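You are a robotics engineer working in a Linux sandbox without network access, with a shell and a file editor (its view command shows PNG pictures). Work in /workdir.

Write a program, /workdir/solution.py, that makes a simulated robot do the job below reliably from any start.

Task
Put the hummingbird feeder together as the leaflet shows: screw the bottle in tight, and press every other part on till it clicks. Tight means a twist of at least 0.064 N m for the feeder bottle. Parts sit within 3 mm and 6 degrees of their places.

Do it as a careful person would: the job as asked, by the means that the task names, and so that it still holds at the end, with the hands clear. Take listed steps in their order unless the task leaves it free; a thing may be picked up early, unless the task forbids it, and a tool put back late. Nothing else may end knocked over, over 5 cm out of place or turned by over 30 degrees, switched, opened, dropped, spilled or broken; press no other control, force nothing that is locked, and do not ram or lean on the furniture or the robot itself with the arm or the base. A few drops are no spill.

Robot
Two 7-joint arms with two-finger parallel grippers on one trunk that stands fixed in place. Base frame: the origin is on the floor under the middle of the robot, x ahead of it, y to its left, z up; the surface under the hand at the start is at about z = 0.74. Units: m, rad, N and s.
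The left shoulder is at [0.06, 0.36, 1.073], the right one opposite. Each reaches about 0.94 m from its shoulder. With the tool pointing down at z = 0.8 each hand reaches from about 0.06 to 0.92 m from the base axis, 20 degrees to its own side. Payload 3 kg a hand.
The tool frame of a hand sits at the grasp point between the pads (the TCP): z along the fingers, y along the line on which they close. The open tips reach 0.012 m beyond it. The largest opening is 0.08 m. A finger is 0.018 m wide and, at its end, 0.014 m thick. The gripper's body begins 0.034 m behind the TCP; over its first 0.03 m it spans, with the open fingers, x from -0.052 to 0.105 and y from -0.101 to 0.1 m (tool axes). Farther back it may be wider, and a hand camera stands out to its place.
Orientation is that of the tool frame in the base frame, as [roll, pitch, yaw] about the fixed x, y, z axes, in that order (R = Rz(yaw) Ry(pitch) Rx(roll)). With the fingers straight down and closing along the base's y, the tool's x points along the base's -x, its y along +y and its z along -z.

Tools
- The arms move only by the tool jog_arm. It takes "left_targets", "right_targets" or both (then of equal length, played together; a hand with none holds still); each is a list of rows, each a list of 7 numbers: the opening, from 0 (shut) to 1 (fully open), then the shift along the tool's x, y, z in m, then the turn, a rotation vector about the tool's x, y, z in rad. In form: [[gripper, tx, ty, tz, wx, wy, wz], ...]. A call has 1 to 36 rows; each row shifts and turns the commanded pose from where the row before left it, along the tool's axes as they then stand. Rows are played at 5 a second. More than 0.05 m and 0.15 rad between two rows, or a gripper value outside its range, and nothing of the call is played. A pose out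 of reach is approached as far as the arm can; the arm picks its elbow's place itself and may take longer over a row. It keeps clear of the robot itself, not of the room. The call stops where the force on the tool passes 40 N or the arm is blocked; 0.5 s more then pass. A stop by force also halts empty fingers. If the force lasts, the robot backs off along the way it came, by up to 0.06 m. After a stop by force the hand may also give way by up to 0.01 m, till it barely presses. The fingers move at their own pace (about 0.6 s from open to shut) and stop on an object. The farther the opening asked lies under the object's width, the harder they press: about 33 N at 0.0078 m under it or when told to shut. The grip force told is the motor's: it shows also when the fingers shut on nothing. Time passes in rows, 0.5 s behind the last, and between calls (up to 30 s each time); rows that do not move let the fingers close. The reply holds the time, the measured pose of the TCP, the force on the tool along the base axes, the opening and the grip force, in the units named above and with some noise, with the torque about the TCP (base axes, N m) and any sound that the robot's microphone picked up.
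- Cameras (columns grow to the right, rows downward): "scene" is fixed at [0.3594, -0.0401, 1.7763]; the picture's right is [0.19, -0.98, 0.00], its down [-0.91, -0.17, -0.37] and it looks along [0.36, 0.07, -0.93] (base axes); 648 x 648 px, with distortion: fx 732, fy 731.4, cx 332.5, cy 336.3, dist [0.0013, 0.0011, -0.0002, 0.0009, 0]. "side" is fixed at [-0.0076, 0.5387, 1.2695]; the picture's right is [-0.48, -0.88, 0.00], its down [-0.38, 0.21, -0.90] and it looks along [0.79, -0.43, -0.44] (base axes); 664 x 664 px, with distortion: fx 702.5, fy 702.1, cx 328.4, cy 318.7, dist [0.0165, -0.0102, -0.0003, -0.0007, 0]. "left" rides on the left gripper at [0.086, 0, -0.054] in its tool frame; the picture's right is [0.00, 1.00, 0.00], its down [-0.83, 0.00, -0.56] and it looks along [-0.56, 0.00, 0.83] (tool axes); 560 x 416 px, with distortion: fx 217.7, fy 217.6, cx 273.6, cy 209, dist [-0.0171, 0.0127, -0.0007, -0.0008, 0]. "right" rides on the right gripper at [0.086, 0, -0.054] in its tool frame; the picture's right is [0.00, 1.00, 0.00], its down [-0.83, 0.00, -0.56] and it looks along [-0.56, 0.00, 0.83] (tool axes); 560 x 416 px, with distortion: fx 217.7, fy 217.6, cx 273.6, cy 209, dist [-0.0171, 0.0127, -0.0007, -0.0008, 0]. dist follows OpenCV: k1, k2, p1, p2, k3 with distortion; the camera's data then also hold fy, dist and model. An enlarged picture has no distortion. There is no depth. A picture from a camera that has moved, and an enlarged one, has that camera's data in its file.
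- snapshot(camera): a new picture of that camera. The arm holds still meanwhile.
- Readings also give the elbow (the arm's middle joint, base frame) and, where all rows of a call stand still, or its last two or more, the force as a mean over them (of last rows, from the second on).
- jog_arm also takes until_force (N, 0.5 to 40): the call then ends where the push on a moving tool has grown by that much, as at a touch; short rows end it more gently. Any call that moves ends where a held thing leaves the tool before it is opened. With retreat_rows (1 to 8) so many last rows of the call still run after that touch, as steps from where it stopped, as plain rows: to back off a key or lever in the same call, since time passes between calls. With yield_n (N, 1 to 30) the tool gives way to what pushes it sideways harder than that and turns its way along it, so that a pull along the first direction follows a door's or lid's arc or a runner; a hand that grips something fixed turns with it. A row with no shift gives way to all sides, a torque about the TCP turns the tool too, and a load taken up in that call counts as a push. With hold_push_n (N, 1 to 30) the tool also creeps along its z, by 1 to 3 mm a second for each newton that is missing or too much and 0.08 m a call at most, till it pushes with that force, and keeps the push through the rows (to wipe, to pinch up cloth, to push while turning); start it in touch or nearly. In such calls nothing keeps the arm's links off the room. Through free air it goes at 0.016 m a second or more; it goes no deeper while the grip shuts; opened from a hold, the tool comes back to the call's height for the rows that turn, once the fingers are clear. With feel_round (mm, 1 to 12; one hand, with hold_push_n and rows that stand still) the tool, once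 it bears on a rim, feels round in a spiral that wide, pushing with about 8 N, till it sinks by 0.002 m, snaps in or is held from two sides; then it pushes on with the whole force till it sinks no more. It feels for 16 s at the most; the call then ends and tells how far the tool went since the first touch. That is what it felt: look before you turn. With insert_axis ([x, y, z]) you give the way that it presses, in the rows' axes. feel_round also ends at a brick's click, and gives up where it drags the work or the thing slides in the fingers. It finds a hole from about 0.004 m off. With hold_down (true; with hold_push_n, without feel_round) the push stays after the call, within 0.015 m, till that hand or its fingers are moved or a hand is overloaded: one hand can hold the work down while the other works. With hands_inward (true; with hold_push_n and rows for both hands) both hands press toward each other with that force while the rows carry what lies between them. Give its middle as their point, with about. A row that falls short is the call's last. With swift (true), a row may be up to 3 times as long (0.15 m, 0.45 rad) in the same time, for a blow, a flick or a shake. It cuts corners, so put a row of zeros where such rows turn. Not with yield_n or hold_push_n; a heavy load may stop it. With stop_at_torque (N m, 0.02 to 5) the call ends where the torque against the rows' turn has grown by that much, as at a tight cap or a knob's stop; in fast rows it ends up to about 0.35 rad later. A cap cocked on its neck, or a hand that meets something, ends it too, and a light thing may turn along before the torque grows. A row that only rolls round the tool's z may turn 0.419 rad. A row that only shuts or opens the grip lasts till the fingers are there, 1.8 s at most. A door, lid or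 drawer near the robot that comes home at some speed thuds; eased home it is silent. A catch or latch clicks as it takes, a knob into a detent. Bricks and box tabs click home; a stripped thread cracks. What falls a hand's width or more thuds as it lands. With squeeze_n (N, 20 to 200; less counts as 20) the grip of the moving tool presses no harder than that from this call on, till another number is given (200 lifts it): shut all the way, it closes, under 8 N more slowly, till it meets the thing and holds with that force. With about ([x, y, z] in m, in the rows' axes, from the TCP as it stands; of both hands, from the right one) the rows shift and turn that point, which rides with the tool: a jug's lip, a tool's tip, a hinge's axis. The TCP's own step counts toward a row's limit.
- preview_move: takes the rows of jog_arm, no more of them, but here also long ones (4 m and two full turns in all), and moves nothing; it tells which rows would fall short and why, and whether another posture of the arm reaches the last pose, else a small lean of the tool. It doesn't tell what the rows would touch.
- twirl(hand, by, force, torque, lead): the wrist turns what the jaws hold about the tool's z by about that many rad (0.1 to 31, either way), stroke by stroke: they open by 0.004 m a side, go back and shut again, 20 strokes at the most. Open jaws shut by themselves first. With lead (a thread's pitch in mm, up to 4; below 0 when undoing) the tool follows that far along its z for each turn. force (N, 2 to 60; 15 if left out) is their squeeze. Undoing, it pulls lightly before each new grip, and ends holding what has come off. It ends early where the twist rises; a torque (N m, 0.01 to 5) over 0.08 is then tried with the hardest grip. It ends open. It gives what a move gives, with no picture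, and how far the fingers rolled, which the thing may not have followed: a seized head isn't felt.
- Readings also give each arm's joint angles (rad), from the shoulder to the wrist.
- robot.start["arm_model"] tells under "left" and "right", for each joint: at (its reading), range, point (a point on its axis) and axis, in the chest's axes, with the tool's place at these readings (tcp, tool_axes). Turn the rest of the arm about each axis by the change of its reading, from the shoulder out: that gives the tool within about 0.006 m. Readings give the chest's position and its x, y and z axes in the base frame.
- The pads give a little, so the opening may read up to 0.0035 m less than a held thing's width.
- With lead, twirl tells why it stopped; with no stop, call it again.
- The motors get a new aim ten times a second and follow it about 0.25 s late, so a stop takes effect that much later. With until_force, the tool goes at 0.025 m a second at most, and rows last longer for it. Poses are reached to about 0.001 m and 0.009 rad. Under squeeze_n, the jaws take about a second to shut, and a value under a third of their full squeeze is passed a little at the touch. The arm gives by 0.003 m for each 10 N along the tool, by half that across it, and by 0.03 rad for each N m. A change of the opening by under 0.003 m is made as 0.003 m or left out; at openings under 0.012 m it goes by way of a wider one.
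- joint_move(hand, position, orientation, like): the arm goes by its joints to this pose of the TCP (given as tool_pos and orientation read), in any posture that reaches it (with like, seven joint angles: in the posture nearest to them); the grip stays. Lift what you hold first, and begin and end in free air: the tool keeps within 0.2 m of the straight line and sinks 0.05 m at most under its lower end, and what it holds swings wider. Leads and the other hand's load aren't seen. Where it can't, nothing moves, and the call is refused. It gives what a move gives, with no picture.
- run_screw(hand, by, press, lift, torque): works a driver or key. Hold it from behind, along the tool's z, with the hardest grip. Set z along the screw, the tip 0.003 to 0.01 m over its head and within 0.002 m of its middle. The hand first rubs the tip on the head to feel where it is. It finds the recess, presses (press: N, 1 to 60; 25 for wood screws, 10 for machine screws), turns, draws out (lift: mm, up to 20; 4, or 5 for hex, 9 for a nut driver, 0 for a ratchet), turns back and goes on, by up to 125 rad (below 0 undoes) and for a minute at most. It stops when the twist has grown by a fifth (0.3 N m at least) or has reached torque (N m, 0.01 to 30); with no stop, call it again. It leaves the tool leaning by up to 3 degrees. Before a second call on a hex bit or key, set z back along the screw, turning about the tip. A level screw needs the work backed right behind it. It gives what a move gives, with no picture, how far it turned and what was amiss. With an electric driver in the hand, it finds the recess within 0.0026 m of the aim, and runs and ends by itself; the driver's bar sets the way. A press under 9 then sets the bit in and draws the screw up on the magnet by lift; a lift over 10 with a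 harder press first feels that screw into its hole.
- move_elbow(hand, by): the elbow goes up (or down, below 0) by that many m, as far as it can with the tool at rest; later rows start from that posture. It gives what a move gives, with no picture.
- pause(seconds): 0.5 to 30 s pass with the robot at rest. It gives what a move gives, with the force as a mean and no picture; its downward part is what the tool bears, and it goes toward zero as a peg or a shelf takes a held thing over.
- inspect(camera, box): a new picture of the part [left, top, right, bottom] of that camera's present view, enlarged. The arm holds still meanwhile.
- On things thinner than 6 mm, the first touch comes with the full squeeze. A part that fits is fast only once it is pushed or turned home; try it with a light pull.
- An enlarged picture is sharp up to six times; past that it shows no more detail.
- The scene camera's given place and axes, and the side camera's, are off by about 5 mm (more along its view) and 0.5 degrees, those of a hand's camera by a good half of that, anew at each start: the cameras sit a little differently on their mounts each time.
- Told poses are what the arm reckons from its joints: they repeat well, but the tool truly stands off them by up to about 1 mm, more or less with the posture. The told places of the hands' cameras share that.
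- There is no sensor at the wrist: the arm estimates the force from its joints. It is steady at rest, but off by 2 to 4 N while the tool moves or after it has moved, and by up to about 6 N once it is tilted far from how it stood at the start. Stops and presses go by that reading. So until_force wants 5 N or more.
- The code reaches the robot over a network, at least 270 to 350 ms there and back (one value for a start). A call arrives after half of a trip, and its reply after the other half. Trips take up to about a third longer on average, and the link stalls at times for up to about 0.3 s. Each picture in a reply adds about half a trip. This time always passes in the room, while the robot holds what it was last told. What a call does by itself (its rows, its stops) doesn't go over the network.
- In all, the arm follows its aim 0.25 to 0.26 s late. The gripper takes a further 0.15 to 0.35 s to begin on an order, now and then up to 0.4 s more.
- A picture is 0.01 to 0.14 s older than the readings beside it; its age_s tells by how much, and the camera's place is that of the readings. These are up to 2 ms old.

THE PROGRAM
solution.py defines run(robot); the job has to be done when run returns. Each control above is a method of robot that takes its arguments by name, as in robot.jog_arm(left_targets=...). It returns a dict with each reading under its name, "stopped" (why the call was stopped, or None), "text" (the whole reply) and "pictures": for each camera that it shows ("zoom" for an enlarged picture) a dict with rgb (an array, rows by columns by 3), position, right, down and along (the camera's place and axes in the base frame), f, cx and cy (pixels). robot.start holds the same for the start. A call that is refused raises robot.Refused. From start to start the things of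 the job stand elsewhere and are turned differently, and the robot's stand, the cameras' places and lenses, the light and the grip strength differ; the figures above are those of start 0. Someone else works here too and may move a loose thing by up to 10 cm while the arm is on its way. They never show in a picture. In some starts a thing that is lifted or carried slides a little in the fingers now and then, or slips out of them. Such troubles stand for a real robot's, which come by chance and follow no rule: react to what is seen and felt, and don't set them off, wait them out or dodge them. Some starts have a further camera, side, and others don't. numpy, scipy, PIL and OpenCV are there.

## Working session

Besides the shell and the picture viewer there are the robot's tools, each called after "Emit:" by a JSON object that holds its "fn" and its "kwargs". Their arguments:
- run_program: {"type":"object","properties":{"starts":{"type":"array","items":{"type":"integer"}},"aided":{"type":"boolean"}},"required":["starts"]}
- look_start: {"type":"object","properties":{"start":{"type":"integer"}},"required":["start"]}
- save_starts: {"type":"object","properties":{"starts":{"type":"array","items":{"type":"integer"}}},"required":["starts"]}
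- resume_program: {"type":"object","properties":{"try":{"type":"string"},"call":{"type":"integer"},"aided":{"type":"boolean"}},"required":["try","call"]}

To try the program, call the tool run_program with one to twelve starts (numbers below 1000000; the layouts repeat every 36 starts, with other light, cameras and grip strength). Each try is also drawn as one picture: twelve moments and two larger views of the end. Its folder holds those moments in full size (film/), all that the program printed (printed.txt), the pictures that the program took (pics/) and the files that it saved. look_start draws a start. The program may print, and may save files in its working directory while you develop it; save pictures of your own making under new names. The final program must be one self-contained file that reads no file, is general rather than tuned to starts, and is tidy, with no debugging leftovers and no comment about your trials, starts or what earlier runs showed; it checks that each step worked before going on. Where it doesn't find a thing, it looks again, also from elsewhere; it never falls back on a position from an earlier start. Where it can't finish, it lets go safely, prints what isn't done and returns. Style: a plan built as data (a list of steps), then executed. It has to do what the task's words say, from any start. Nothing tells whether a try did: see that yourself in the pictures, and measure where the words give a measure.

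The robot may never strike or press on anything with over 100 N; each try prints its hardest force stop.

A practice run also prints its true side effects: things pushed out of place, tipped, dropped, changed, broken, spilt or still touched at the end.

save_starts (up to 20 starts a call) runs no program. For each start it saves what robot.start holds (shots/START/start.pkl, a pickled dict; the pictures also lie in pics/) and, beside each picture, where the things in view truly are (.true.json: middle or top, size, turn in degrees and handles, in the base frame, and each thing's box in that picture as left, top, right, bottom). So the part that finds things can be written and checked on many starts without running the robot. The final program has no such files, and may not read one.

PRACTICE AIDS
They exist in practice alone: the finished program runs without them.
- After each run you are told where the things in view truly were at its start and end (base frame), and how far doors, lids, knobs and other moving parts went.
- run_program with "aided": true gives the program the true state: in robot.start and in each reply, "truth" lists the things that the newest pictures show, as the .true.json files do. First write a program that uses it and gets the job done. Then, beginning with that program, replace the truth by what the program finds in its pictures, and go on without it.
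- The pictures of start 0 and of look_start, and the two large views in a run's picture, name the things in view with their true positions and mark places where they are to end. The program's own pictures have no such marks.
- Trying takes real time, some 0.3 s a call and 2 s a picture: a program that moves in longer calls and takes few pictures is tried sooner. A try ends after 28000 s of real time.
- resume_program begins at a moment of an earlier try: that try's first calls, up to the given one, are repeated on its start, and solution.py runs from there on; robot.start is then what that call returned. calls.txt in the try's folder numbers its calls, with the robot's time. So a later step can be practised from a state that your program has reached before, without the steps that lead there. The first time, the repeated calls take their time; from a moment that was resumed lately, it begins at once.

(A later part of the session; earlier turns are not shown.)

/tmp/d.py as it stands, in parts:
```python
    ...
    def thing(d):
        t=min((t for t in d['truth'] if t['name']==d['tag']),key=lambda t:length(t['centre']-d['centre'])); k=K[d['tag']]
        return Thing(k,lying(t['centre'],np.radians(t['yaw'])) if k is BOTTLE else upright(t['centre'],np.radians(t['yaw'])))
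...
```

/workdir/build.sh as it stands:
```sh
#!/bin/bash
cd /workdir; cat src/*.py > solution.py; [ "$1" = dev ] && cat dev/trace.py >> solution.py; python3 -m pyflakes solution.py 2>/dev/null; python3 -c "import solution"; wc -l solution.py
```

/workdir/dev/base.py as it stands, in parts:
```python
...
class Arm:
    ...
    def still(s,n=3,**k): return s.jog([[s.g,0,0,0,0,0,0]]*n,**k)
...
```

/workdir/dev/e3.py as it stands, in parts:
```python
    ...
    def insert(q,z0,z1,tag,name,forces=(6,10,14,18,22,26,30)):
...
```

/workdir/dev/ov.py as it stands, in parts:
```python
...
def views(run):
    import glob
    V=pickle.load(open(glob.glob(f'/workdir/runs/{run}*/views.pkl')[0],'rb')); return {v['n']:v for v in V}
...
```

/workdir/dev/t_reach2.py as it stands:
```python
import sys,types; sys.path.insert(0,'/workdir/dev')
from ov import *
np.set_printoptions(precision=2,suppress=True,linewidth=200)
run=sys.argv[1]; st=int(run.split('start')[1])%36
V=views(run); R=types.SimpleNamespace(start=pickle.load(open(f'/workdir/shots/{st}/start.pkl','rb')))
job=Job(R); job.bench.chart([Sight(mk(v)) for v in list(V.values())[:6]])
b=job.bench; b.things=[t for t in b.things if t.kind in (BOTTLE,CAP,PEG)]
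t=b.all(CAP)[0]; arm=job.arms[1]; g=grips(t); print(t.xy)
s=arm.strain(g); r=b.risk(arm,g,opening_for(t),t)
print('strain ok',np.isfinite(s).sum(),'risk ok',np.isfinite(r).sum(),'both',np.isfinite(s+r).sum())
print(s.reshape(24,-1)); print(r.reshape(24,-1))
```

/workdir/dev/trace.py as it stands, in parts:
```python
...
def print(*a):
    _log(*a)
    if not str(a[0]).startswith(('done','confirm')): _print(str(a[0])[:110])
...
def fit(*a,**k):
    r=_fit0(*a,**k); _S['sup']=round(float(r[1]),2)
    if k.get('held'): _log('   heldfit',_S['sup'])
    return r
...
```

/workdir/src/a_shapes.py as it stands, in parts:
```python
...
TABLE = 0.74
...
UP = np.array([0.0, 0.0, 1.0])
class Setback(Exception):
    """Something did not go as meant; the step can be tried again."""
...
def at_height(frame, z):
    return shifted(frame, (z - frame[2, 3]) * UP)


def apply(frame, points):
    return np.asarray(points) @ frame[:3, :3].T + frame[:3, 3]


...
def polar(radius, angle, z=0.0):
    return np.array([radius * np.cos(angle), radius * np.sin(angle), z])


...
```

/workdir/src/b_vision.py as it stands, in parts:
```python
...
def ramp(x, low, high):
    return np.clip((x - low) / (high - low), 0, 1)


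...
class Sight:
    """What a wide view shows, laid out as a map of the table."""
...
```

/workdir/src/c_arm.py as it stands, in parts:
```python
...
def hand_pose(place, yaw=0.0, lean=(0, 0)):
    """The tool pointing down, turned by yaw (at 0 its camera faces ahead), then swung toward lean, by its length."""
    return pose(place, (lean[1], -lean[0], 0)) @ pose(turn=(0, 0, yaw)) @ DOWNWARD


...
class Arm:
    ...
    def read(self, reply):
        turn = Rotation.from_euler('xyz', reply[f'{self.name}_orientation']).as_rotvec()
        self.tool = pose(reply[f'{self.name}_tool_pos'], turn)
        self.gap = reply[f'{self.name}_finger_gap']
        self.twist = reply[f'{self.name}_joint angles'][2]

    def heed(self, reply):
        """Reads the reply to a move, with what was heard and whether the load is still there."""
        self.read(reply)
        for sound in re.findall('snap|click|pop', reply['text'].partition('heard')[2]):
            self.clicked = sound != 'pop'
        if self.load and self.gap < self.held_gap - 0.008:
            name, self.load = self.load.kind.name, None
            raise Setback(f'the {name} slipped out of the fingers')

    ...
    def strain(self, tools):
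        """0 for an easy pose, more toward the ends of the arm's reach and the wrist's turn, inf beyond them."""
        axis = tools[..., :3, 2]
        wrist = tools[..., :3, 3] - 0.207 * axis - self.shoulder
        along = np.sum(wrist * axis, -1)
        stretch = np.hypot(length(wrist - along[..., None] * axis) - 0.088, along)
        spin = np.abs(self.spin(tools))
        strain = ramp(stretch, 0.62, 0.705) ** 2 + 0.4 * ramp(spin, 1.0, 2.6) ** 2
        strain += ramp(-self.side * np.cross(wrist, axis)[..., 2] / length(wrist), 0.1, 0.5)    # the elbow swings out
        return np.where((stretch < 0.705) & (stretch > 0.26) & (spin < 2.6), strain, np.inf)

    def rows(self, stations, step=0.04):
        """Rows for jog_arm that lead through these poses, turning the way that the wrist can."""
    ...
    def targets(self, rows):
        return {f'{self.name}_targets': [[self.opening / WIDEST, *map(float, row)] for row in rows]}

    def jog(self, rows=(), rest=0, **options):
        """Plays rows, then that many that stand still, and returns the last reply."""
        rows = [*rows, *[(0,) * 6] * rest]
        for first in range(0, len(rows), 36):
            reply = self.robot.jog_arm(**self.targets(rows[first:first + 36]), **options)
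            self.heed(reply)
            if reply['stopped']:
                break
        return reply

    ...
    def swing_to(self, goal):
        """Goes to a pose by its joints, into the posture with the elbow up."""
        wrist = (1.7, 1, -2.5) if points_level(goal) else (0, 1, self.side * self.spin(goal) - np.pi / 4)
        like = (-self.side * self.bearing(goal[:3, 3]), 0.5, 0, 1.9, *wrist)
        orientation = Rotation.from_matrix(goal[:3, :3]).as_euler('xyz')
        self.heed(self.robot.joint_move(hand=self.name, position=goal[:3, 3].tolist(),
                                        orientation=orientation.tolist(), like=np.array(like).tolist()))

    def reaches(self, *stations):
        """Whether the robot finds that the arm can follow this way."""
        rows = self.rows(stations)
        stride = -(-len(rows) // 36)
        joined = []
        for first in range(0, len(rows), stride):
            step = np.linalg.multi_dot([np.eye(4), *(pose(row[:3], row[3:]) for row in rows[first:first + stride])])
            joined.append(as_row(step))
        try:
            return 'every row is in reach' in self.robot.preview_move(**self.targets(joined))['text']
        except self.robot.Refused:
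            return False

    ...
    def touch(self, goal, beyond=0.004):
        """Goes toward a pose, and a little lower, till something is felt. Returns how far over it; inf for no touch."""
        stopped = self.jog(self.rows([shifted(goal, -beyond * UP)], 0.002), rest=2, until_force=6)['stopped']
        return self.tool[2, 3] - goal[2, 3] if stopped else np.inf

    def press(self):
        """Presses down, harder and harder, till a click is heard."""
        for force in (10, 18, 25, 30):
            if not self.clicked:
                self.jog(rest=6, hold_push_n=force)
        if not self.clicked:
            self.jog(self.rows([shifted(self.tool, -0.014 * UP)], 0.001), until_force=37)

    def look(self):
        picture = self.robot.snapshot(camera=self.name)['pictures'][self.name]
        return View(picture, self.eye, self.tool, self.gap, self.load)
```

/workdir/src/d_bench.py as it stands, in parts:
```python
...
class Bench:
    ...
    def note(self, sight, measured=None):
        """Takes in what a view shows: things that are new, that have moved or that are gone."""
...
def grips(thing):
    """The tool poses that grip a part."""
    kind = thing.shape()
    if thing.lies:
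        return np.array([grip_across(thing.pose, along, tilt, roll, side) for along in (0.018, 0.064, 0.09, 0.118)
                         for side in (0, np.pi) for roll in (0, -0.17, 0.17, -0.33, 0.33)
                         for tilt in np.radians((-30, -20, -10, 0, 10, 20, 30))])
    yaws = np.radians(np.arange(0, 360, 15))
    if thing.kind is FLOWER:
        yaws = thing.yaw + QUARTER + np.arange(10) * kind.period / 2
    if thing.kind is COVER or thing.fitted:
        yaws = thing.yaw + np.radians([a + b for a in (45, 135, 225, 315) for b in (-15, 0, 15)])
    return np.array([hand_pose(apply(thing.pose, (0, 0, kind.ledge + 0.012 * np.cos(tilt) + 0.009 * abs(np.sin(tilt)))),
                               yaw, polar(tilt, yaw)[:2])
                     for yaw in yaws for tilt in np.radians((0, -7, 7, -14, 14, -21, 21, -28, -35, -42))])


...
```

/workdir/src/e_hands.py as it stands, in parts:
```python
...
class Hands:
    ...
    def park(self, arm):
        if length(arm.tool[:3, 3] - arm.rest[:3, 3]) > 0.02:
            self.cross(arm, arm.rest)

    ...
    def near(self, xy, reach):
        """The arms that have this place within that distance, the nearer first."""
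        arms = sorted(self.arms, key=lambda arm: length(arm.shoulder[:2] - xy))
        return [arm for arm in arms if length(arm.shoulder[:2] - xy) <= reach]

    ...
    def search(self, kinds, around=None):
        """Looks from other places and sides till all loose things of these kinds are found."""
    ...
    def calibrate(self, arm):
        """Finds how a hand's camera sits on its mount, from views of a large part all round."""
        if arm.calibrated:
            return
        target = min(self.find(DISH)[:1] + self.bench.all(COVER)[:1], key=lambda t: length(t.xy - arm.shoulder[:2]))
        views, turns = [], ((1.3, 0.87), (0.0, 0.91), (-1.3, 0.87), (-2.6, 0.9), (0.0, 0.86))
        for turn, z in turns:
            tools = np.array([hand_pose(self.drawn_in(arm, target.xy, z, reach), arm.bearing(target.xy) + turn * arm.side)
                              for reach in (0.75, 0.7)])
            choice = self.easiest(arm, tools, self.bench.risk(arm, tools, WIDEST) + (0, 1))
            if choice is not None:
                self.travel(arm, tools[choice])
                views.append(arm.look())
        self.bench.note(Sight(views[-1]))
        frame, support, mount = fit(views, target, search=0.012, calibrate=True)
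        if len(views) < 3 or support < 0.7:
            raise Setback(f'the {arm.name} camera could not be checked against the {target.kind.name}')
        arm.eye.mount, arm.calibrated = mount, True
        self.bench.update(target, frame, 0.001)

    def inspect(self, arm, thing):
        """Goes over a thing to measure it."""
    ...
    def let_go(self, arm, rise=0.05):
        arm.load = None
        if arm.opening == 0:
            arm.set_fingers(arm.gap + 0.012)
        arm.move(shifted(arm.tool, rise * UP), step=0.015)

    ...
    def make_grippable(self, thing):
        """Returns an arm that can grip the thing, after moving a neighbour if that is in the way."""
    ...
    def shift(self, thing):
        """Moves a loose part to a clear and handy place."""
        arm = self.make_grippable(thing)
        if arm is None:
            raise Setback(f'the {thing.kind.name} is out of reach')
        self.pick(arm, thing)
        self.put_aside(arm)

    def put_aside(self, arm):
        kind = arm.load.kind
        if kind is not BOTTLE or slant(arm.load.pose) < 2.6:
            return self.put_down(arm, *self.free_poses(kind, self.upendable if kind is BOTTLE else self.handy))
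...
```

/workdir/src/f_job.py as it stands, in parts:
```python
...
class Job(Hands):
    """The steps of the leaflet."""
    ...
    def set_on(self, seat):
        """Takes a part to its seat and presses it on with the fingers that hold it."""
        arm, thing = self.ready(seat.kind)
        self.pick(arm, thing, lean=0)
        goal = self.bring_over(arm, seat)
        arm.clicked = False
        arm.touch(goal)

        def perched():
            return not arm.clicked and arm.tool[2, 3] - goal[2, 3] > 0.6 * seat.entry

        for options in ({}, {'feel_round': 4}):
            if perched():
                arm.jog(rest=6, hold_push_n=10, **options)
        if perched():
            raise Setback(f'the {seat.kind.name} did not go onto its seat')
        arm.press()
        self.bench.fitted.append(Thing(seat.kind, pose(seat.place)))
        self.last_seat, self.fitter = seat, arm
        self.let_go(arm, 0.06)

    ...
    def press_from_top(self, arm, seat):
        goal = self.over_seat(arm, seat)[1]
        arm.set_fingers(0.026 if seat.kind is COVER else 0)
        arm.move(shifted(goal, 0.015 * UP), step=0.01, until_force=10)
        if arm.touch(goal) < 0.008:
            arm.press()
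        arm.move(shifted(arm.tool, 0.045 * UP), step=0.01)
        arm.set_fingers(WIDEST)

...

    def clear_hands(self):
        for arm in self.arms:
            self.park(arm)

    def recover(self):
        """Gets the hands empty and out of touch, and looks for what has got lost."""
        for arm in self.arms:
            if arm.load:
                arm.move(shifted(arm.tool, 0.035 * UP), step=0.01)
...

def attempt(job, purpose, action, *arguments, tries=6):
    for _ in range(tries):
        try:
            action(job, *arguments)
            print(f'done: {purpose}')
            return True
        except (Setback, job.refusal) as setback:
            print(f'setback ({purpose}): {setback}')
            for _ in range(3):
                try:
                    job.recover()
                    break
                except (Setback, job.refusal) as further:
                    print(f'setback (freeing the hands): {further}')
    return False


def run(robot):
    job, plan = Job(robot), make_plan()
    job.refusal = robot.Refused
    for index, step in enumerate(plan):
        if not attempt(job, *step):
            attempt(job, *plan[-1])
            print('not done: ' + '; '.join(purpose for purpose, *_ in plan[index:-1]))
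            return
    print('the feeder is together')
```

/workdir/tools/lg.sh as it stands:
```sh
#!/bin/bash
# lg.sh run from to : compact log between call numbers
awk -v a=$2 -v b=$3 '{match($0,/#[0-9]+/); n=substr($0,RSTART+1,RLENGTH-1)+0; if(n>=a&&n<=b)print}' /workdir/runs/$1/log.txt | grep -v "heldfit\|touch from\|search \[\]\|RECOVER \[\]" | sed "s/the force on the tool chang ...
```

```bash
cd /workdir && for r in runs/019_* runs/021_* runs/023_*; do python3 - $r <<'E'
import sys,re
L=open(sys.argv[1]+'/log.txt').read().split('\n'); cur=''; out=[]
for l in L:
    m=re.search(r' pick \w+ (\w+)',l)
    if m: cur=m.group(1)[:3]
    if 'snap' in l or 'pop' in l:
        m=re.search(r"'(hold_push_n|until_force)': (\d+)",l)
        out.append(f"{cur}{(m.group(1)[0]+m.group(2)) if m else '?'}{'POP' if 'pop' in l else ''}")
print(sys.argv[1][5:],' '.join(out))
E
done; tools/lg.sh 023_start15 95 110
```

```text
019_start0 covh25 floh10 floh10 floh10 floh18 beeh18 beeh10 beeh18 beeh10
019_start2 covh25 floh18 flou6 flou6 floh10 beeh18 beeh10 beeh18 beeh10
019_start3 covh25 floh18 flou6 flou6 floh10 beeh18 beeh18 beeh10 beeh18 hanh30 han?POP
019_start4 covh30 floh10 floh10 floh10 flou6 beeh18 beeu6 beeh18 beeh10 hanh30
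019_start5 covh30 floh10 floh10 floh10 floh18 beeh18 beeh10 beeh10 beeh18 hanh25
019_start6 covh25 floh10 flou6 floh10 floh18 beeu6 beeu6 beeh10 beeh18 hanh25
019_start7 covh18 floh10 floh10 floh10 flou6 beeh10 beeh18 beeh18 beeh18
019_start8 covh30 flou6 flou6 flou6 flou6 beeh10 beeh18 beeu6 beeh18 hanh18
021_start0 covh25 flou6 floh10 floh18 floh18 beeh18 beeh18 beeh18 beeu6 hanh25
021_start10 covh25 flou6 flou6 floh10 flou6 beeh18 beeh10 beeh10
021_start11 covh25 floh25 floh10 floh10 flou6 beeh10 beeh18 beeh18 beeu6 hanh18
021_start12 covh30 flou6 floh10 floh10 floh10 beeh18 beeu6 beeh18 beeu6 hanh25
021_start2 covh25 floh10 floh10 floh10 floh10 beeh10 beeh10 beeh10 beeh10 hanh25
021_start3 covh25 floh10 flou6 flou6 floh10 beeh18 beeh18 beeu6 beeh18 hanh30 han?POP hanh25
021_start7 covh18 floh10 flou6 floh10 flou6 beeh18 beeh18 beeh18 beeh18 hanh18
021_start9 covh30 floh10 floh10 floh18 floh10 beeh18 beeh10 beeu6 beeu6
023_start1 covh25 flou6 floh10 floh18 floh18 beeu6 beeh10 beeh18 beeh18 hanh18
023_start10 covh25 floh10 flou6 floh10 floh10 beeh18 beeh10 beeh10 beeh10 hanh18
023_start13 covh30 flou6 flou6 flou6 floh18 beeh18 beeh10 beeu6 beeh10 hanh18
023_start14 covh30 floh10 flou6 floh10 floh10 beeh18 beeu6 beeh18 beeh10 hanh25
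023_start15 covu37 flou6 flou6 floh18 floh10 beeh18 beeh10 beeh18 beeh10 hanh25
023_start16 covh18 floh25 floh10 floh10 floh10 beeh18 beeh18 beeh18 beeh25 hanh25
023_start17 covh30 flou6 flou6 flou6 floh10 beeh18 beeh18 beeh10 beeh10
023_start9 covh30 floh10 floh10 flou6 floh10 beeh18 beeh10 beeh10 beeh10 hanh25
#95] holds 0.043 at [ 0.3641 0.0074 24.3001] lean 0 spin 0.91
#98] in hand: shift [-0.2 0.2 -0.3] turn [ 0.1 0.1 -0. ] err=[-0.2 0.1] z=[0.811, 0.836] tilt=0
#98] saw dish [ 0.6503 -0.0287] yaw -1.5 1.0 err=[0.3 0.3] z=[0.74, 0.782] tilt=0
#101] jog left {uf: 6} [0.6505, -0.0294, 0.7828] f [0.8, -1.5, 1.6] tz 0.13 gap 0.043 
#101] touched at [ 0.4 -0.6 1.8]
#102] jog left {hp: 10} [0.6508, -0.0293, 0.7827] f [-1.8, -0.3, 9.3] tz 0.14 gap 0.043 
#103] jog left {hp: 18} [0.6508, -0.0294, 0.7826] f [-2.8, 0.3, 17.7] tz 0.14 gap 0.043 
#104] jog left {hp: 25} [0.651, -0.0296, 0.7825] f [-6.0, 3.0, 25.1] tz 0.14 gap 0.043 
#105] jog left {hp: 30} [0.6513, -0.0297, 0.7824] f [-7.7, 4.3, 29.1] tz 0.11 gap 0.043 
#106] jog left {uf: 37} [0.6536, -0.0301, 0.7797] f [-0.6, 0.8, 5.2] tz -0.04 gap 0.043 the force on the tool passed its limit at 42 ['heard: snap']
#109] done: press the cover on
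#109] pick left flower [0.58 0.15]
```

```bash
cd /workdir && grep -h -B2 "slipped" runs/0{17,19,2}*/log.txt | grep -v "^--" | sed 's/  */ /g' | grep -v "saw \|heldfit" | cut -c1-150 | head -90; grep -h "RECOVER \[(" runs/*/log.txt | head
```

```text
[673s #350] jog right {} [0.6617, -0.2159, 0.8097] f [1.9, -0.2, -1.7] tz 0.04 gap 0.0 the held thing left the tool; the commanded p 
[673s #350] setback (stand the bottle on the draining peg): the bottle slipped out of the fingers
[625s #355] jog right {} [0.7174, -0.5195, 0.8077] f [-1.5, 0.5, 0.4] tz -0.08 gap 0.0116 the held thing left the tool; the commanded p 
[625s #355] setback (press bee guard 4 on): the bottle slipped out of the fingers
[282s #167] jog left {} [0.6942, 0.4319, 0.7882] f [0.8, -0.7, -1.7] tz -0.08 gap 0.0 the held thing left the tool; the commanded p 
[282s #167] setback (press flower 4 on): the flower slipped out of the fingers
[666s #388] jog right {} [0.7753, -0.129, 0.9174] f [1.4, -0.4, 1.1] tz -0.01 gap 0.0146 the held thing left the tool; the commanded p 
[666s #388] setback (set the bottle into the dish): the bottle slipped out of the fingers
[627s #396] holds 0.0543 at [109.4664 0.0093 44.4491] lean 20 spin 0.68
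[631s #399] jog right {} [0.4001, -0.5309, 0.9256] f [1.7, 1.0, -0.6] tz -0.03 gap 0.0364 the held thing left the tool; the commanded p ['heard: thud'
[631s #399] setback (stand the bottle on the draining peg): the bottle slipped out of the fingers
[118s #65] holds 0.0551 at [108.8138 -0.0468 45.0611] lean 20 spin -1.57
[120s #66] jog right {} [0.4465, -0.5658, 0.8673] f [1.6, 1.1, 0.2] tz 0.05 gap 0.0 the held thing left the tool; the commanded p 
[120s #66] setback (stand): the bottle slipped out of the fingers
[357s #187] holds 0.0307 at [-0.206 -0.0055 14.3 ] lean 0 spin -1.40
[360s #189] jog left {} [0.5976, 0.2226, 0.8162] f [-0.4, -0.3, 1.8] tz -0.04 gap 0.0 the held thing left the tool; the commanded p 
[360s #189] setback (press flower 4 on): the flower slipped out of the fingers
[496s #262] holds 0.017 at [ 0.7486 -0.0131 13.6986] lean 0 spin -2.06
[499s #264] jog right {} [0.6054, -0.1028, 0.8263] f [-0.1, 0.5, 0.8] tz -0.1 gap 0.0 the held thing left the tool; the commanded p 
[499s #264] setback (press bee guard 3 on): the bee guard slipped out of the fingers
[458s #251] jog right {} [0.5762, -0.3321, 0.8081] f [0.4, 0.8, 1.2] tz 0.03 gap 0.0 the held thing left the tool; the commanded p 
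[458s #251] setback (press bee guard 4 on): the bottle slipped out of the fingers
[507s #279] jog right {} [0.571, -0.3697, 0.7887] f [1.2, 0.8, 0.4] tz 0.13 gap 0.0 the held thing left the tool; the commanded p 
[507s #279] setback (press bee guard 4 on): the bee guard slipped out of the fingers
[535s #294] touch from [ 0.5 0.3 25. ]
[537s #295] jog right {'until_force': 6} [0.7011, -0.4298, 0.7663] f [0.6, 2.1, 0.9] tz 0.1 gap 0.0 the held thing left the tool; the commanded p 
[537s #295] setback (press bee guard 4 on): the bee guard slipped out of the fingers
[794s #421] holds 0.0371 at [-0.7831 -0.1119 14.7977] lean 0 spin 1.48
[798s #423] jog right {} [0.6215, -0.156, 0.9597] f [0.4, 1.7, -0.5] tz -0.08 gap 0.027 the held thing left the tool; the commanded p ['heard: thud']
[798s #423] setback (press the hanger cap on): the hanger cap slipped out of the fingersgrep: runs/017*/log.txt: No such file or directory
```

```bash
cd /workdir && python3 - <<'E'
import sys; sys.path.insert(0,'tools'); from sub import sub
sub('src/c_arm.py',
("""        strain = ramp(stretch, 0.62, 0.705) ** 2 + 0.4 * ramp(spin, 1.0, 2.6) ** 2
""","""        strain = ramp(stretch, 0.62, 0.705) ** 2 + 2 * ramp(stretch, 0.705, 0.717) + 0.4 * ramp(spin, 1.0, 2.6) ** 2
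"""),
("(stretch < 0.705) & (stretch > 0.26)","(stretch < 0.717) & (stretch > 0.26)"),
("""    def heed(self, reply):""","""    def call(self, control, **arguments):
        try:
            return getattr(self.robot, control)(**arguments)
        except self.robot.Refused as refusal:
            raise Setback(f'{control} was refused: {refusal}') from refusal

    def heed(self, reply):"""),
("self.robot.jog_arm(**self.targets(rows[first:first + 36]), **options)","self.call('jog_arm', **self.targets(rows[first:first + 36]), **options)"),
("""        self.heed(self.robot.joint_move(hand=self.name, position=goal[:3, 3].tolist(),
                                        orientation=orientation.tolist(), like=np.array(like).tolist()))""",
"""        self.heed(self.call('joint_move', hand=self.name, position=goal[:3, 3].tolist(),
                            orientation=orientation.tolist(), like=np.array(like).tolist()))"""),
("""self.robot.preview_move(**self.targets(joined))['text']
        except self.robot.Refused:""","""self.call('preview_move', **self.targets(joined))['text']
        except Setback:"""),
("self.robot.snapshot(camera=self.name)","self.call('snapshot', camera=self.name)"),
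("""    def press(self):
        \"\"\"Presses down, harder and harder, till a click is heard.\"\"\"""","""    def press(self, last_step=0.001):
        \"\"\"Presses down, harder and harder, till a click is heard. A longer last step presses a little harder still.\"\"\""""),
("-0.014 * UP)], 0.001), until_force=37)","-0.014 * UP)], last_step), until_force=37)"),
)
sub('src/d_bench.py',
("""    return np.array([hand_pose(apply(thing.pose, (0, 0, kind.ledge + 0.012 * np.cos(tilt) + 0.009 * abs(np.sin(tilt)))),
                               yaw, polar(tilt, yaw)[:2])
                     for yaw in yaws for tilt in np.radians((0, -7, 7, -14, 14, -21, 21, -28, -35, -42))])
""","""    tools = []
    for tilt in np.radians((0, -7, 7, -14, 14, -21, 21, -28, -35, -42, -46)):
        centre = apply(thing.pose, (0, 0, kind.ledge + 0.012 * np.cos(tilt) + 0.009 * abs(np.sin(tilt))))
        short = 0.25 * kind.waist * (tilt < -0.75)      # at the end of the reach, the pads' far corners will do
        tools += [hand_pose(centre + polar(short, yaw), yaw, polar(tilt, yaw)[:2]) for yaw in yaws]
    return np.array(tools)
"""))
sub('src/e_hands.py',
("""        arm = self.make_grippable(thing)
        if arm is None:
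            raise Setback(f'the {thing.kind.name} is out of reach')
""","""        arm = self.make_grippable(thing)
        if arm is None:
            nearest = self.near(thing.xy, np.inf)[0]
            self.calibrate(nearest)
            self.inspect(nearest, thing)
            arm = self.make_grippable(thing)
        if arm is None:
            raise Setback(f'the {thing.kind.name} is out of reach')
"""),
("""        self.bench.note(Sight(views[-1]))
        frame, support, mount = fit(views, target, search=0.012, calibrate=True)
        if len(views) < 3 or support < 0.7:""","""        if len(views) < 3:
            raise Setback(f'the {arm.name} hand gets no view round the {target.kind.name}')
        self.bench.note(Sight(views[-1]))
        frame, support, mount = fit(views, target, search=0.012, calibrate=True)
        if support < 0.7:"""))
sub('src/f_job.py',
("""        arm.touch(goal)

        def perched""","""        if arm.touch(goal, beyond=0.006) == np.inf and not arm.clicked:
            raise Setback(f'the {seat.kind.name} did not meet its seat')

        def perched"""),
("""        if arm.touch(goal) < 0.008:
            arm.press()""","""        if arm.touch(goal) < 0.008:
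            arm.press(last_step=0.003)"""),
("""def attempt(job, purpose, action, *arguments, tries=6):""","""def attempt(job, purpose, action, *arguments, tries=6):
    \"\"\"Carries out a step, freeing the hands after each setback. Returns whether it worked.\"\"\""""),
("except (Setback, job.refusal) as setback","except Setback as setback"),
("except (Setback, job.refusal) as further","except Setback as further"),
("    job.refusal = robot.Refused\n",""),
("""            attempt(job, *plan[-1])
            print('not done: ' + '; '.join(purpose for purpose, *_ in plan[index:-1]))
""","""            attempt(job, 'let go of everything', Job.clear_hands, tries=2)
            print('not done: ' + '; '.join(purpose for purpose, *_ in plan[index:]))
"""),
("""    def clear_hands(self):
        for arm in self.arms:
            self.park(arm)
""","""    def clear_hands(self):
        \"\"\"Parks both hands. A load for which no place was found is lowered where it is.\"\"\"
        for arm in self.arms:
            if arm.load:
                arm.touch(at_height(arm.tool, TABLE + 0.012), beyond=0)
                self.let_go(arm, 0.1)
            self.park(arm)
"""))
E
./build.sh dev; python3 dev/t_reach2.py 023_start17 | head -3
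```

```text
1684 solution.py
[ 0.96 -0.39]
strain ok 1 risk ok 124 both 1
[[ inf  inf  inf  inf  inf  inf  inf  inf  inf  inf  inf]
```

Emit:
{"fn": "run_program", "kwargs": {"starts": [17,18,19,20,21,22,23,24,25,26], "aided": true}}

```text
start 17: the program ran to its end; ended at 752 s after 398 calls; force stops 0; side effects: none; picture: runs/025_start17/film.png
truly, at the start (base frame, m): nectar dish middle [0.781, -0.118, 0.761], turned 93.0 degrees; feeder cover middle [0.696, 0.143, 0.752], turned -158.0 degrees; feeder flower middle [0.609, -0.283, 0.749], turned 129.0 degrees; bee guard middle [0.598, -0.354, 0.748], turned -151.0 degrees; feeder flower middle [0.564, 0.13, 0.749], turned -179.0 degrees; bee guard middle [0.596, -0.185, 0.748], turned -128.0 degrees; feeder flower middle [0.551, 0.234, 0.749], turned -97.0 degrees; bee guard middle [0.647, -0.168, 0.748], turned 66.0 degrees; feeder flower middle [0.63, -0.015, 0.749], turned 158.0 degrees; bee guard middle [0.885, -0.392, 0.748], turned -55.0 degrees; feeder bottle middle [0.637, -0.437, 0.768], turned 170.0 degrees; hanger cap middle [0.946, -0.39, 0.76], turned 21.0 degrees; draining peg middle [0.772, -0.329, 0.761], turned -90.0 degrees
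truly, at the end (base frame, m): nectar dish middle [0.651, -0.044, 0.761], turned 34.0 degrees; feeder cover middle [0.651, -0.044, 0.77], turned 125.0 degrees; feeder flower middle [0.609, -0.072, 0.776], turned 88.0 degrees; bee guard middle [0.622, -0.002, 0.787], turned -116.0 degrees; feeder flower middle [0.622, -0.002, 0.776], turned 118.0 degrees; bee guard middle [0.679, -0.085, 0.787], turned 115.0 degrees; feeder flower middle [0.692, -0.015, 0.776], turned 87.0 degrees; bee guard middle [0.692, -0.015, 0.787], turned -23.0 degrees; feeder flower middle [0.679, -0.085, 0.776], turned 158.0 degrees; bee guard middle [0.609, -0.072, 0.787], turned -54.0 degrees; feeder bottle middle [0.651, -0.044, 0.843], turned -116.0 degrees; hanger cap middle [0.651, -0.044, 0.929], turned -147.0 degrees; draining peg middle [0.771, -0.329, 0.761], turned -90.0 degrees
setback (press flower 4 on): the flower is not where it was
the feeder is together

start 18: the program ran to its end; ended at 1591 s after 771 calls; force stops 0; side effects: none; picture: runs/025_start18/film.png
truly, at the start (base frame, m): nectar dish middle [0.682, -0.007, 0.761], turned -111.0 degrees; feeder cover middle [0.748, 0.244, 0.752], turned 78.0 degrees; feeder flower middle [0.607, 0.199, 0.749], turned 129.0 degrees; bee guard middle [0.664, -0.208, 0.748], turned 1.0 degrees; feeder flower middle [0.601, 0.404, 0.749], turned 84.0 degrees; bee guard middle [0.878, -0.119, 0.748], turned -60.0 degrees; feeder flower middle [0.717, 0.374, 0.749], turned -84.0 degrees; bee guard middle [0.874, -0.24, 0.748], turned -71.0 degrees; feeder flower middle [0.558, 0.286, 0.749], turned -165.0 degrees; bee guard middle [0.738, -0.357, 0.748], turned 175.0 degrees; feeder bottle middle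 [0.622, -0.378, 0.768], turned -177.0 degrees; hanger cap middle [0.808, -0.43, 0.76], turned -12.0 degrees; draining peg middle [0.772, -0.229, 0.761], turned -90.0 degrees
truly, at the end (base frame, m): nectar dish middle [0.668, -0.013, 0.761], turned -112.0 degrees; feeder cover middle [0.689, 0.056, 0.774], turned 68.0 degrees; feeder flower middle [0.607, 0.199, 0.749], turned 129.0 degrees; bee guard middle [0.664, -0.208, 0.748], turned 1.0 degrees; feeder flower middle [0.601, 0.404, 0.749], turned 84.0 degrees; bee guard middle [0.878, -0.119, 0.748], turned -60.0 degrees; feeder flower middle [0.717, 0.374, 0.749], turned -84.0 degrees; bee guard middle [0.874, -0.24, 0.748], turned -71.0 degrees; feeder flower middle [0.558, 0.286, 0.749], turned -165.0 degrees; bee guard middle [0.738, -0.357, 0.748], turned 175.0 degrees; feeder bottle middle [0.622, -0.378, 0.768], turned -177.0 degrees; hanger cap middle [0.808, -0.43, 0.76], turned -12.0 degrees; draining peg middle [0.772, -0.229, 0.761], turned -90.0 degrees
setback (set the dish where both hands can work): the dish slipped out of the fingers
setback (press the cover on): the cover slipped out of the fingers
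setback (press the cover on): the cover slipped out of the fingers
setback (press the cover on): no cover is in sight
setback (press the cover on): no cover is in sight
setback (press the cover on): no cover is in sight
setback (press the cover on): no cover is in sight
not done: press the cover on; press flower 1 on; press flower 2 on; press flower 3 on; press flower 4 on; pres

start 19: the program ran to its end; ended at 802 s after 417 calls; force stops 0; side effects: none; picture: runs/025_start19/film.png
truly, at the start (base frame, m): nectar dish middle [0.748, -0.059, 0.761], turned 96.0 degrees; feeder cover middle [0.886, 0.204, 0.752], turned -115.0 degrees; feeder flower middle [0.609, 0.1, 0.749], turned -37.0 degrees; bee guard middle [0.701, 0.095, 0.748], turned 38.0 degrees; feeder flower middle [0.65, 0.456, 0.749], turned -106.0 degrees; bee guard middle [0.803, -0.325, 0.748], turned 69.0 degrees; feeder flower middle [0.644, 0.359, 0.749], turned -84.0 degrees; bee guard middle [0.585, 0.025, 0.748], turned 155.0 degrees; feeder flower middle [0.658, 0.188, 0.749], turned 5.0 degrees; bee guard middle [0.694, -0.245, 0.748], turned 166.0 degrees; feeder bottle middle [0.638, -0.307, 0.768], turned -98.0 degrees; hanger cap middle [0.56, -0.103, 0.76], turned -94.0 degrees; draining peg middle [0.772, -0.229, 0.761], turned -90.0 degrees
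truly, at the end (base frame, m): nectar dish middle [0.625, -0.092, 0.761], turned 26.0 degrees; feeder cover middle [0.625, -0.092, 0.77], turned 116.0 degrees; feeder flower middle [0.647, -0.137, 0.776], turned -63.0 degrees; bee guard middle [0.67, -0.071, 0.787], turned -64.0 degrees; feeder flower middle [0.58, -0.114, 0.776], turned -133.0 degrees; bee guard middle [0.603, -0.048, 0.787], turned -5.0 degrees; feeder flower middle [0.603, -0.048, 0.776], turned 153.0 degrees; bee guard middle [0.647, -0.137, 0.787], turned 115.0 degrees; feeder flower middle [0.67, -0.071, 0.776], turned -135.0 degrees; bee guard middle [0.58, -0.114, 0.787], turned 57.0 degrees; feeder bottle middle [0.625, -0.092, 0.843], turned -124.0 degrees; hanger cap middle [0.625, -0.092, 0.929], turned -154.0 degrees; draining peg middle [0.77, -0.23, 0.761], turned -90.0 degrees
the feeder is together

start 20: the program ran to its end; ended at 716 s after 368 calls; force stops 1, the hardest at 40 N; side effects: none; picture: runs/025_start20/film.png
truly, at the start (base frame, m): nectar dish middle [0.703, -0.005, 0.761], turned -1.0 degrees; feeder cover middle [0.758, 0.374, 0.752], turned -27.0 degrees; feeder flower middle [0.647, 0.172, 0.749], turned -85.0 degrees; bee guard middle [0.668, -0.473, 0.748], turned 67.0 degrees; feeder flower middle [0.577, 0.242, 0.749], turned -157.0 degrees; bee guard middle [0.701, -0.144, 0.748], turned 114.0 degrees; feeder flower middle [0.56, 0.363, 0.749], turned 33.0 degrees; bee guard middle [0.555, -0.068, 0.748], turned -2.0 degrees; feeder flower middle [0.794, 0.145, 0.749], turned -159.0 degrees; bee guard middle [0.547, -0.11, 0.748], turned -99.0 degrees; feeder bottle middle [0.587, -0.347, 0.768], turned -72.0 degrees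; hanger cap middle [0.717, -0.329, 0.76], turned -64.0 degrees; draining peg middle [0.772, -0.229, 0.761], turned -90.0 degrees
truly, at the end (base frame, m): nectar dish middle [0.676, -0.022, 0.761], turned -59.0 degrees; feeder cover middle [0.676, -0.022, 0.77], turned -150.0 degrees; feeder flower middle [0.701, -0.065, 0.776], turned -61.0 degrees; bee guard middle [0.719, 0.003, 0.787], turned 120.0 degrees; feeder flower middle [0.719, 0.003, 0.776], turned 84.0 degrees; bee guard middle [0.701, -0.065, 0.787], turned 90.0 degrees; feeder flower middle [0.65, 0.021, 0.776], turned 13.0 degrees; bee guard middle [0.632, -0.047, 0.787], turned 0.0 degrees; feeder flower middle [0.632, -0.047, 0.776], turned 87.0 degrees; bee guard middle [0.65, 0.021, 0.787], turned 120.0 degrees; feeder bottle middle [0.676, -0.022, 0.843], turned -119.0 degrees; hanger cap middle [0.676, -0.022, 0.929], turned -151.0 degrees; draining peg middle [0.771, -0.228, 0.761], turned -90.0 degrees
the feeder is together

start 21: the program ran to its end; ended at 710 s after 381 calls; force stops 0; side effects: none; picture: runs/025_start21/film.png
truly, at the start (base frame, m): nectar dish middle [0.749, -0.027, 0.761], turned 87.0 degrees; feeder cover middle [0.797, 0.192, 0.752], turned 170.0 degrees; feeder flower middle [0.575, 0.109, 0.749], turned -84.0 degrees; bee guard middle [0.643, -0.392, 0.748], turned -101.0 degrees; feeder flower middle [0.675, 0.259, 0.749], turned 76.0 degrees; bee guard middle [0.568, -0.237, 0.748], turned -152.0 degrees; feeder flower middle [0.62, 0.464, 0.749], turned -126.0 degrees; bee guard middle [0.663, -0.485, 0.748], turned 126.0 degrees; feeder flower middle [0.697, 0.33, 0.749], turned 132.0 degrees; bee guard middle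 [0.643, -0.292, 0.748], turned -7.0 degrees; feeder bottle middle [0.682, -0.136, 0.768], turned -130.0 degrees; hanger cap middle [0.846, -0.351, 0.76], turned -90.0 degrees; draining peg middle [0.772, -0.229, 0.761], turned -90.0 degrees
truly, at the end (base frame, m): nectar dish middle [0.635, 0.04, 0.761], turned 37.0 degrees; feeder cover middle [0.635, 0.04, 0.77], turned 127.0 degrees; feeder flower middle [0.605, 0.08, 0.776], turned -124.0 degrees; bee guard middle [0.675, 0.07, 0.787], turned -51.0 degrees; feeder flower middle [0.675, 0.07, 0.776], turned -53.0 degrees; bee guard middle [0.595, 0.01, 0.787], turned -175.0 degrees; feeder flower middle [0.595, 0.01, 0.776], turned 91.0 degrees; bee guard middle [0.665, 0.0, 0.787], turned 66.0 degrees; feeder flower middle [0.665, 0.0, 0.776], turned 89.0 degrees; bee guard middle [0.605, 0.08, 0.787], turned -138.0 degrees; feeder bottle middle [0.635, 0.04, 0.843], turned 147.0 degrees; hanger cap middle [0.635, 0.04, 0.929], turned -52.0 degrees; draining peg middle [0.771, -0.228, 0.761], turned -90.0 degrees
the feeder is together

start 22: the program ran to its end; ended at 810 s after 407 calls; force stops 0; side effects: none; picture: runs/025_start22/film.png
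truly, at the start (base frame, m): nectar dish middle [0.776, -0.01, 0.761], turned -32.0 degrees; feeder cover middle [0.85, 0.24, 0.752], turned 179.0 degrees; feeder flower middle [0.74, 0.288, 0.749], turned -100.0 degrees; bee guard middle [0.546, -0.169, 0.748], turned 55.0 degrees; feeder flower middle [0.605, 0.141, 0.749], turned -1.0 degrees; bee guard middle [0.577, -0.085, 0.748], turned -167.0 degrees; feeder flower middle [0.692, 0.385, 0.749], turned 118.0 degrees; bee guard middle [0.65, -0.422, 0.748], turned -134.0 degrees; feeder flower middle [0.634, 0.216, 0.749], turned -124.0 degrees; bee guard middle [0.721, -0.385, 0.748], turned -121.0 degrees; feeder bottle middle [0.551, -0.128, 0.767], turned 48.0 degrees; hanger cap middle [0.659, -0.26, 0.76], turned 71.0 degrees; draining peg middle [0.772, -0.229, 0.761], turned -90.0 degrees
truly, at the end (base frame, m): nectar dish middle [0.675, -0.006, 0.761], turned -89.0 degrees; feeder cover middle [0.675, -0.006, 0.77], turned -178.0 degrees; feeder flower middle [0.725, -0.004, 0.776], turned 128.0 degrees; bee guard middle [0.625, -0.007, 0.787], turned 93.0 degrees; feeder flower middle [0.625, -0.007, 0.776], turned -91.0 degrees; bee guard middle [0.676, -0.056, 0.787], turned 153.0 degrees; feeder flower middle [0.676, -0.056, 0.776], turned -14.0 degrees; bee guard middle [0.725, -0.004, 0.787], turned -149.0 degrees; feeder flower middle [0.673, 0.044, 0.776], turned -90.0 degrees; bee guard middle [0.673, 0.044, 0.787], turned 152.0 degrees; feeder bottle middle [0.675, -0.006, 0.843], turned -107.0 degrees; hanger cap middle [0.675, -0.006, 0.929], turned 3.0 degrees; draining peg middle [0.772, -0.229, 0.761], turned -90.0 degrees
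the feeder is together

start 23: the program ran to its end; ended at 712 s after 368 calls; force stops 0; side effects: none; picture: runs/025_start23/film.png
truly, at the start (base frame, m): nectar dish middle [0.62, 0.078, 0.761], turned -173.0 degrees; feeder cover middle [0.855, 0.336, 0.752], turned 85.0 degrees; feeder flower middle [0.64, -0.074, 0.749], turned 140.0 degrees; bee guard middle [0.736, -0.247, 0.748], turned 9.0 degrees; feeder flower middle [0.836, 0.016, 0.749], turned 168.0 degrees; bee guard middle [0.705, -0.073, 0.748], turned 71.0 degrees; feeder flower middle [0.808, 0.456, 0.749], turned -110.0 degrees; bee guard middle [0.779, -0.112, 0.748], turned -110.0 degrees; feeder flower middle [0.542, 0.29, 0.749], turned -13.0 degrees; bee guard middle [0.662, -0.146, 0.748], turned -81.0 degrees; feeder bottle middle [0.567, -0.288, 0.768], turned -97.0 degrees; hanger cap middle [0.808, -0.293, 0.76], turned -105.0 degrees; draining peg middle [0.772, -0.179, 0.761], turned -90.0 degrees
truly, at the end (base frame, m): nectar dish middle [0.622, 0.076, 0.761], turned 130.0 degrees; feeder cover middle [0.622, 0.076, 0.77], turned -50.0 degrees; feeder flower middle [0.654, 0.037, 0.776], turned 25.0 degrees; bee guard middle [0.584, 0.043, 0.787], turned 10.0 degrees; feeder flower middle [0.584, 0.043, 0.776], turned 163.0 degrees; bee guard middle [0.66, 0.108, 0.787], turned 72.0 degrees; feeder flower middle [0.59, 0.114, 0.776], turned -55.0 degrees; bee guard middle [0.59, 0.114, 0.787], turned -110.0 degrees; feeder flower middle [0.66, 0.108, 0.776], turned -121.0 degrees; bee guard middle [0.654, 0.037, 0.787], turned -109.0 degrees; feeder bottle middle [0.622, 0.076, 0.843], turned -110.0 degrees; hanger cap middle [0.622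, 0.076, 0.929], turned 42.0 degrees; draining peg middle [0.772, -0.178, 0.761], turned -90.0 degrees
the feeder is together

start 24: the program ran to its end; ended at 813 s after 429 calls; force stops 1, the hardest at 40 N; side effects: none; picture: runs/025_start24/film.png
truly, at the start (base frame, m): nectar dish middle [0.712, -0.161, 0.761], turned 85.0 degrees; feeder cover middle [0.67, 0.094, 0.752], turned 70.0 degrees; feeder flower middle [0.535, 0.241, 0.749], turned 138.0 degrees; bee guard middle [0.674, -0.452, 0.748], turned 53.0 degrees; feeder flower middle [0.824, -0.008, 0.749], turned -9.0 degrees; bee guard middle [0.541, -0.3, 0.748], turned -64.0 degrees; feeder flower middle [0.684, 0.266, 0.749], turned 102.0 degrees; bee guard middle [0.75, -0.539, 0.748], turned -123.0 degrees; feeder flower middle [0.619, 0.364, 0.749], turned 35.0 degrees; bee guard middle [0.577, -0.273, 0.748], turned -89.0 degrees; feeder bottle middle [0.754, -0.477, 0.768], turned -28.0 degrees; hanger cap middle [0.579, -0.402, 0.76], turned 158.0 degrees; draining peg middle [0.709, -0.37, 0.761], turned -63.0 degrees
truly, at the end (base frame, m): nectar dish middle [0.627, -0.088, 0.761], turned 22.0 degrees; feeder cover middle [0.627, -0.088, 0.77], turned 23.0 degrees; feeder flower middle [0.673, -0.068, 0.776], turned -67.0 degrees; bee guard middle [0.608, -0.041, 0.787], turned 111.0 degrees; feeder flower middle [0.581, -0.107, 0.776], turned -140.0 degrees; bee guard middle [0.673, -0.068, 0.787], turned -67.0 degrees; feeder flower middle [0.647, -0.134, 0.776], turned 85.0 degrees; bee guard middle [0.581, -0.107, 0.787], turned 173.0 degrees; feeder flower middle [0.608, -0.041, 0.776], turned -67.0 degrees; bee guard middle [0.647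, -0.134, 0.787], turned 172.0 degrees; feeder bottle middle [0.627, -0.088, 0.843], turned -116.0 degrees; hanger cap middle [0.627, -0.088, 0.929], turned -160.0 degrees; draining peg middle [0.705, -0.369, 0.761], turned -63.0 degrees
setback (press flower 4 on): the flower slipped out of the fingers
the feeder is together

start 25: the program ran to its end; ended at 1449 s after 691 calls; force stops 3, the hardest at 44 N; side effects: none; picture: runs/025_start25/film.png
truly, at the start (base frame, m): nectar dish middle [0.769, 0.093, 0.761], turned -173.0 degrees; feeder cover middle [0.861, 0.404, 0.752], turned -136.0 degrees; feeder flower middle [0.586, 0.033, 0.749], turned 176.0 degrees; bee guard middle [0.56, -0.047, 0.748], turned -175.0 degrees; feeder flower middle [0.725, 0.39, 0.749], turned -1.0 degrees; bee guard middle [0.619, 0.117, 0.748], turned -19.0 degrees; feeder flower middle [0.597, 0.253, 0.749], turned -139.0 degrees; bee guard middle [0.722, -0.266, 0.748], turned -23.0 degrees; feeder flower middle [0.622, 0.362, 0.749], turned 27.0 degrees; bee guard middle [0.68, -0.271, 0.748], turned 35.0 degrees; feeder bottle middle [0.624, -0.06, 0.768], turned 177.0 degrees; hanger cap middle [0.649, -0.157, 0.76], turned -71.0 degrees; draining peg middle [0.772, -0.129, 0.761], turned -90.0 degrees
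truly, at the end (base frame, m): nectar dish middle [0.648, 0.049, 0.761], turned -176.0 degrees; feeder cover middle [0.648, 0.049, 0.77], turned -82.0 degrees; feeder flower middle [0.698, 0.056, 0.776], turned 148.0 degrees; bee guard middle [0.56, -0.047, 0.748], turned -175.0 degrees; feeder flower middle [0.666, 0.087, 0.776], turned -77.0 degrees; bee guard middle [0.677, 0.376, 0.748], turned 51.0 degrees; feeder flower middle [0.642, 0.25, 0.749], turned -50.0 degrees; bee guard middle [0.722, -0.266, 0.748], turned -23.0 degrees; feeder flower middle [0.621, 0.363, 0.749], turned 28.0 degrees; bee guard middle [0.68, -0.271, 0.748], turned 35.0 degrees; feeder bottle middle [0.64, -0.375, 0.767], turned -90.0 degrees; hanger cap middle [0.649, -0.157, 0.76], turned -71.0 degrees
setback (set the dish where both hands can work): the bee guard slipped out of the fingers
setback (press flower 2 on): the flower did not click
setback (press flower 2 on): the flower did not stay on its seat
setback (press flower 2 on): the left arm stopped in row 3 (left hand): the force on the tool changed by as mu
setback (press flower 2 on): the flower did not go onto its seat
setback (press flower 2 on): the flower did not go onto its seat
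setback (press flower 2 on): the flower did not go onto its seat
not done: press flower 2 on; press flower 3 on; press flower 4 on; press bee guard 1 on; press bee guard 2 on;

start 26: the program ran to its end; ended at 2107 s after 978 calls; force stops 0; side effects: none; picture: runs/025_start26/film.png
truly, at the start (base frame, m): nectar dish middle [0.769, -0.054, 0.761], turned 12.0 degrees; feeder cover middle [0.726, 0.185, 0.752], turned -154.0 degrees; feeder flower middle [0.564, 0.15, 0.749], turned 130.0 degrees; bee guard middle [0.569, -0.021, 0.748], turned 166.0 degrees; feeder flower middle [0.76, 0.471, 0.749], turned 86.0 degrees; bee guard middle [0.657, -0.274, 0.748], turned -15.0 degrees; feeder flower middle [0.661, 0.36, 0.749], turned 39.0 degrees; bee guard middle [0.685, -0.207, 0.748], turned 29.0 degrees; feeder flower middle [0.732, 0.343, 0.749], turned -20.0 degrees; bee guard middle [0.658, -0.42, 0.748], turned -144.0 degrees; feeder bottle middle [0.607, -0.389, 0.768], turned -25.0 degrees; hanger cap middle [0.86, -0.282, 0.76], turned -131.0 degrees; draining peg middle [0.772, -0.229, 0.761], turned -90.0 degrees
truly, at the end (base frame, m): nectar dish middle [0.651, -0.051, 0.761], turned 12.0 degrees; feeder cover middle [0.65, -0.05, 0.784], turned -166.0 degrees; feeder flower middle [0.564, 0.15, 0.749], turned 130.0 degrees; bee guard middle [0.58, 0.249, 0.748], turned 179.0 degrees; feeder flower middle [0.76, 0.471, 0.749], turned 86.0 degrees; bee guard middle [0.657, -0.274, 0.748], turned -15.0 degrees; feeder flower middle [0.661, 0.36, 0.749], turned 39.0 degrees; bee guard middle [0.685, -0.207, 0.748], turned 29.0 degrees; feeder flower middle [0.732, 0.343, 0.749], turned -20.0 degrees; bee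 guard middle [0.658, -0.42, 0.748], turned -144.0 degrees; feeder bottle middle [0.607, -0.389, 0.768], turned -25.0 degrees; hanger cap middle [0.86, -0.282, 0.76], turned -131.0 degrees; draining peg middle [0.772, -0.229, 0.761], turned -90.0 degrees
setback (press the cover on): the cover slipped out of the fingers
setback (press the cover on): no cover is in sight
setback (press the cover on): no cover is in sight
setback (press the cover on): no cover is in sight
setback (press the cover on): no cover is in sight
setback (press the cover on): no cover is in sight
not done: press the cover on; press flower 1 on; press flower 2 on; press flower 3 on; press flower 4 on; pres
```

```bash
cd /workdir && tools/lg.sh 025_start18 14 130 170 | grep -v "search\|^#14\]" | head -50; echo; tools/lg.sh 025_start26 30 130 170 | head -40
```

```text
#31] site [ 0.65 -0.02] dish [ 0.682 -0.0078]
#34] pick right dish [ 0.682 -0.0078]
#37] saw dish [ 0.6823 -0.0078] yaw -21.1 0.99 err=[ 0.3 -0.8] z=[0.74, 0.782] tilt=0
#42] holds 0.0359 at [ 0.5498 -0.0124 29.9033] lean 0 spin -0.77
#44] jog right {} [0.65, -0.0201, 0.7944] f [0.3, 0.6, 0.8] tz -0.03 gap 0.0 the held thing left the tool; the commanded p 
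#44] setback (set the dish where both hands can work): the dish slipped out of the fingers
#49] site [ 0.6685 -0.0126] dish [ 0.6685 -0.0126]
#49] done: set the dish where both hands can work
#49] pick left cover [0.7481 0.2449]
#70] saw cover [0.7474 0.2434] yaw -12.1 1.0 err=[-0.6 -0.6] z=[0.74, 0.765] tilt=0
#75] holds 0.0429 at [-0.7746 0.0199 24.4991] lean 0 spin 1.27
#77] jog left {} [0.7405, 0.223, 0.8205] f [1.0, 0.0, -2.4] tz -0.04 gap 0.032 the held thing left the tool; the commanded p 
#77] setback (press the cover on): the cover slipped out of the fingers
#82] pick left cover [0.7463 0.2407]
#85] saw cover [0.7456 0.2414] yaw -16.7 1.0 err=[-0.4 -0.6] z=[0.74, 0.765] tilt=0
#90] holds 0.0429 at [-0.4821 -0.0051 24.9991] lean 0 spin 1.19
#92] jog left {} [0.6679, -0.0137, 0.8363] f [-1.3, -0.1, 0.1] tz 0.04 gap 0.033 the held thing left the tool; the commanded p 
#92] setback (press the cover on): the cover slipped out of the fingers

#31] site [ 0.65 -0.05] dish [ 0.7687 -0.0541]
#34] pick left bee guard [ 0.57 -0.0225]
#55] saw bee guard [ 0.5699 -0.0215] yaw -13.1 1.0 err=[ 0.9 -0.5] z=[0.74, 0.756] tilt=0
#60] holds 0.0166 at [-0.0096 0.0296 14.1001] lean 0 spin 1.17
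#63] jog left {uf: 6} [0.5804, 0.2496, 0.754] f [-2.1, 1.5, 0.5] tz 0.13 gap 0.0166 
#63] touched at [ 0.4 -0.4 -0.1]
#65] put bee guard [0.58 0.25]
#71] pick right dish [ 0.7687 -0.0541]
#74] saw dish [ 0.769 -0.0541] yaw 11.6 0.99 err=[-0. -0.1] z=[0.74, 0.782] tilt=0
#79] holds 0.036 at [ 4.686 0.1165 31.0592] lean 7 spin -0.67
#82] jog right {uf: 6} [0.6509, -0.0498, 0.7714] f [0.5, -2.6, 0.9] tz 0.36 gap 0.036 
#82] touched at [ 0.2 -0.3 -0. ]
#84] put dish [ 0.65 -0.05]
#84] done: set the dish where both hands can work
#84] pick left cover [0.7254 0.1854]
#90] saw cover [0.7252 0.1855] yaw 25.7 1.0 err=[-0.8 0.5] z=[0.74, 0.765] tilt=0
#95] holds 0.0428 at [ 0.0619 -0.0051 24.9001] lean 0 spin 0.97
#98] in hand: shift [-0.2 -0. -0.1] turn [-0. -0. -0.] err=[-0.5 0.2] z=[0.813, 0.839] tilt=0
#98] saw dish [ 0.6499 -0.0503] yaw 11.1 0.95 err=[-0.1 -0.3] z=[0.74, 0.782] tilt=0
#99] jog left {uf: 10} [0.65, -0.0503, 0.8184] f [-1.1, -0.5, -0.4] tz 0.24 gap 0.0317 the held thing left the tool; the commanded p 
#99] setback (press the cover on): the cover slipped out of the fingers
#101] search ['cover']
```

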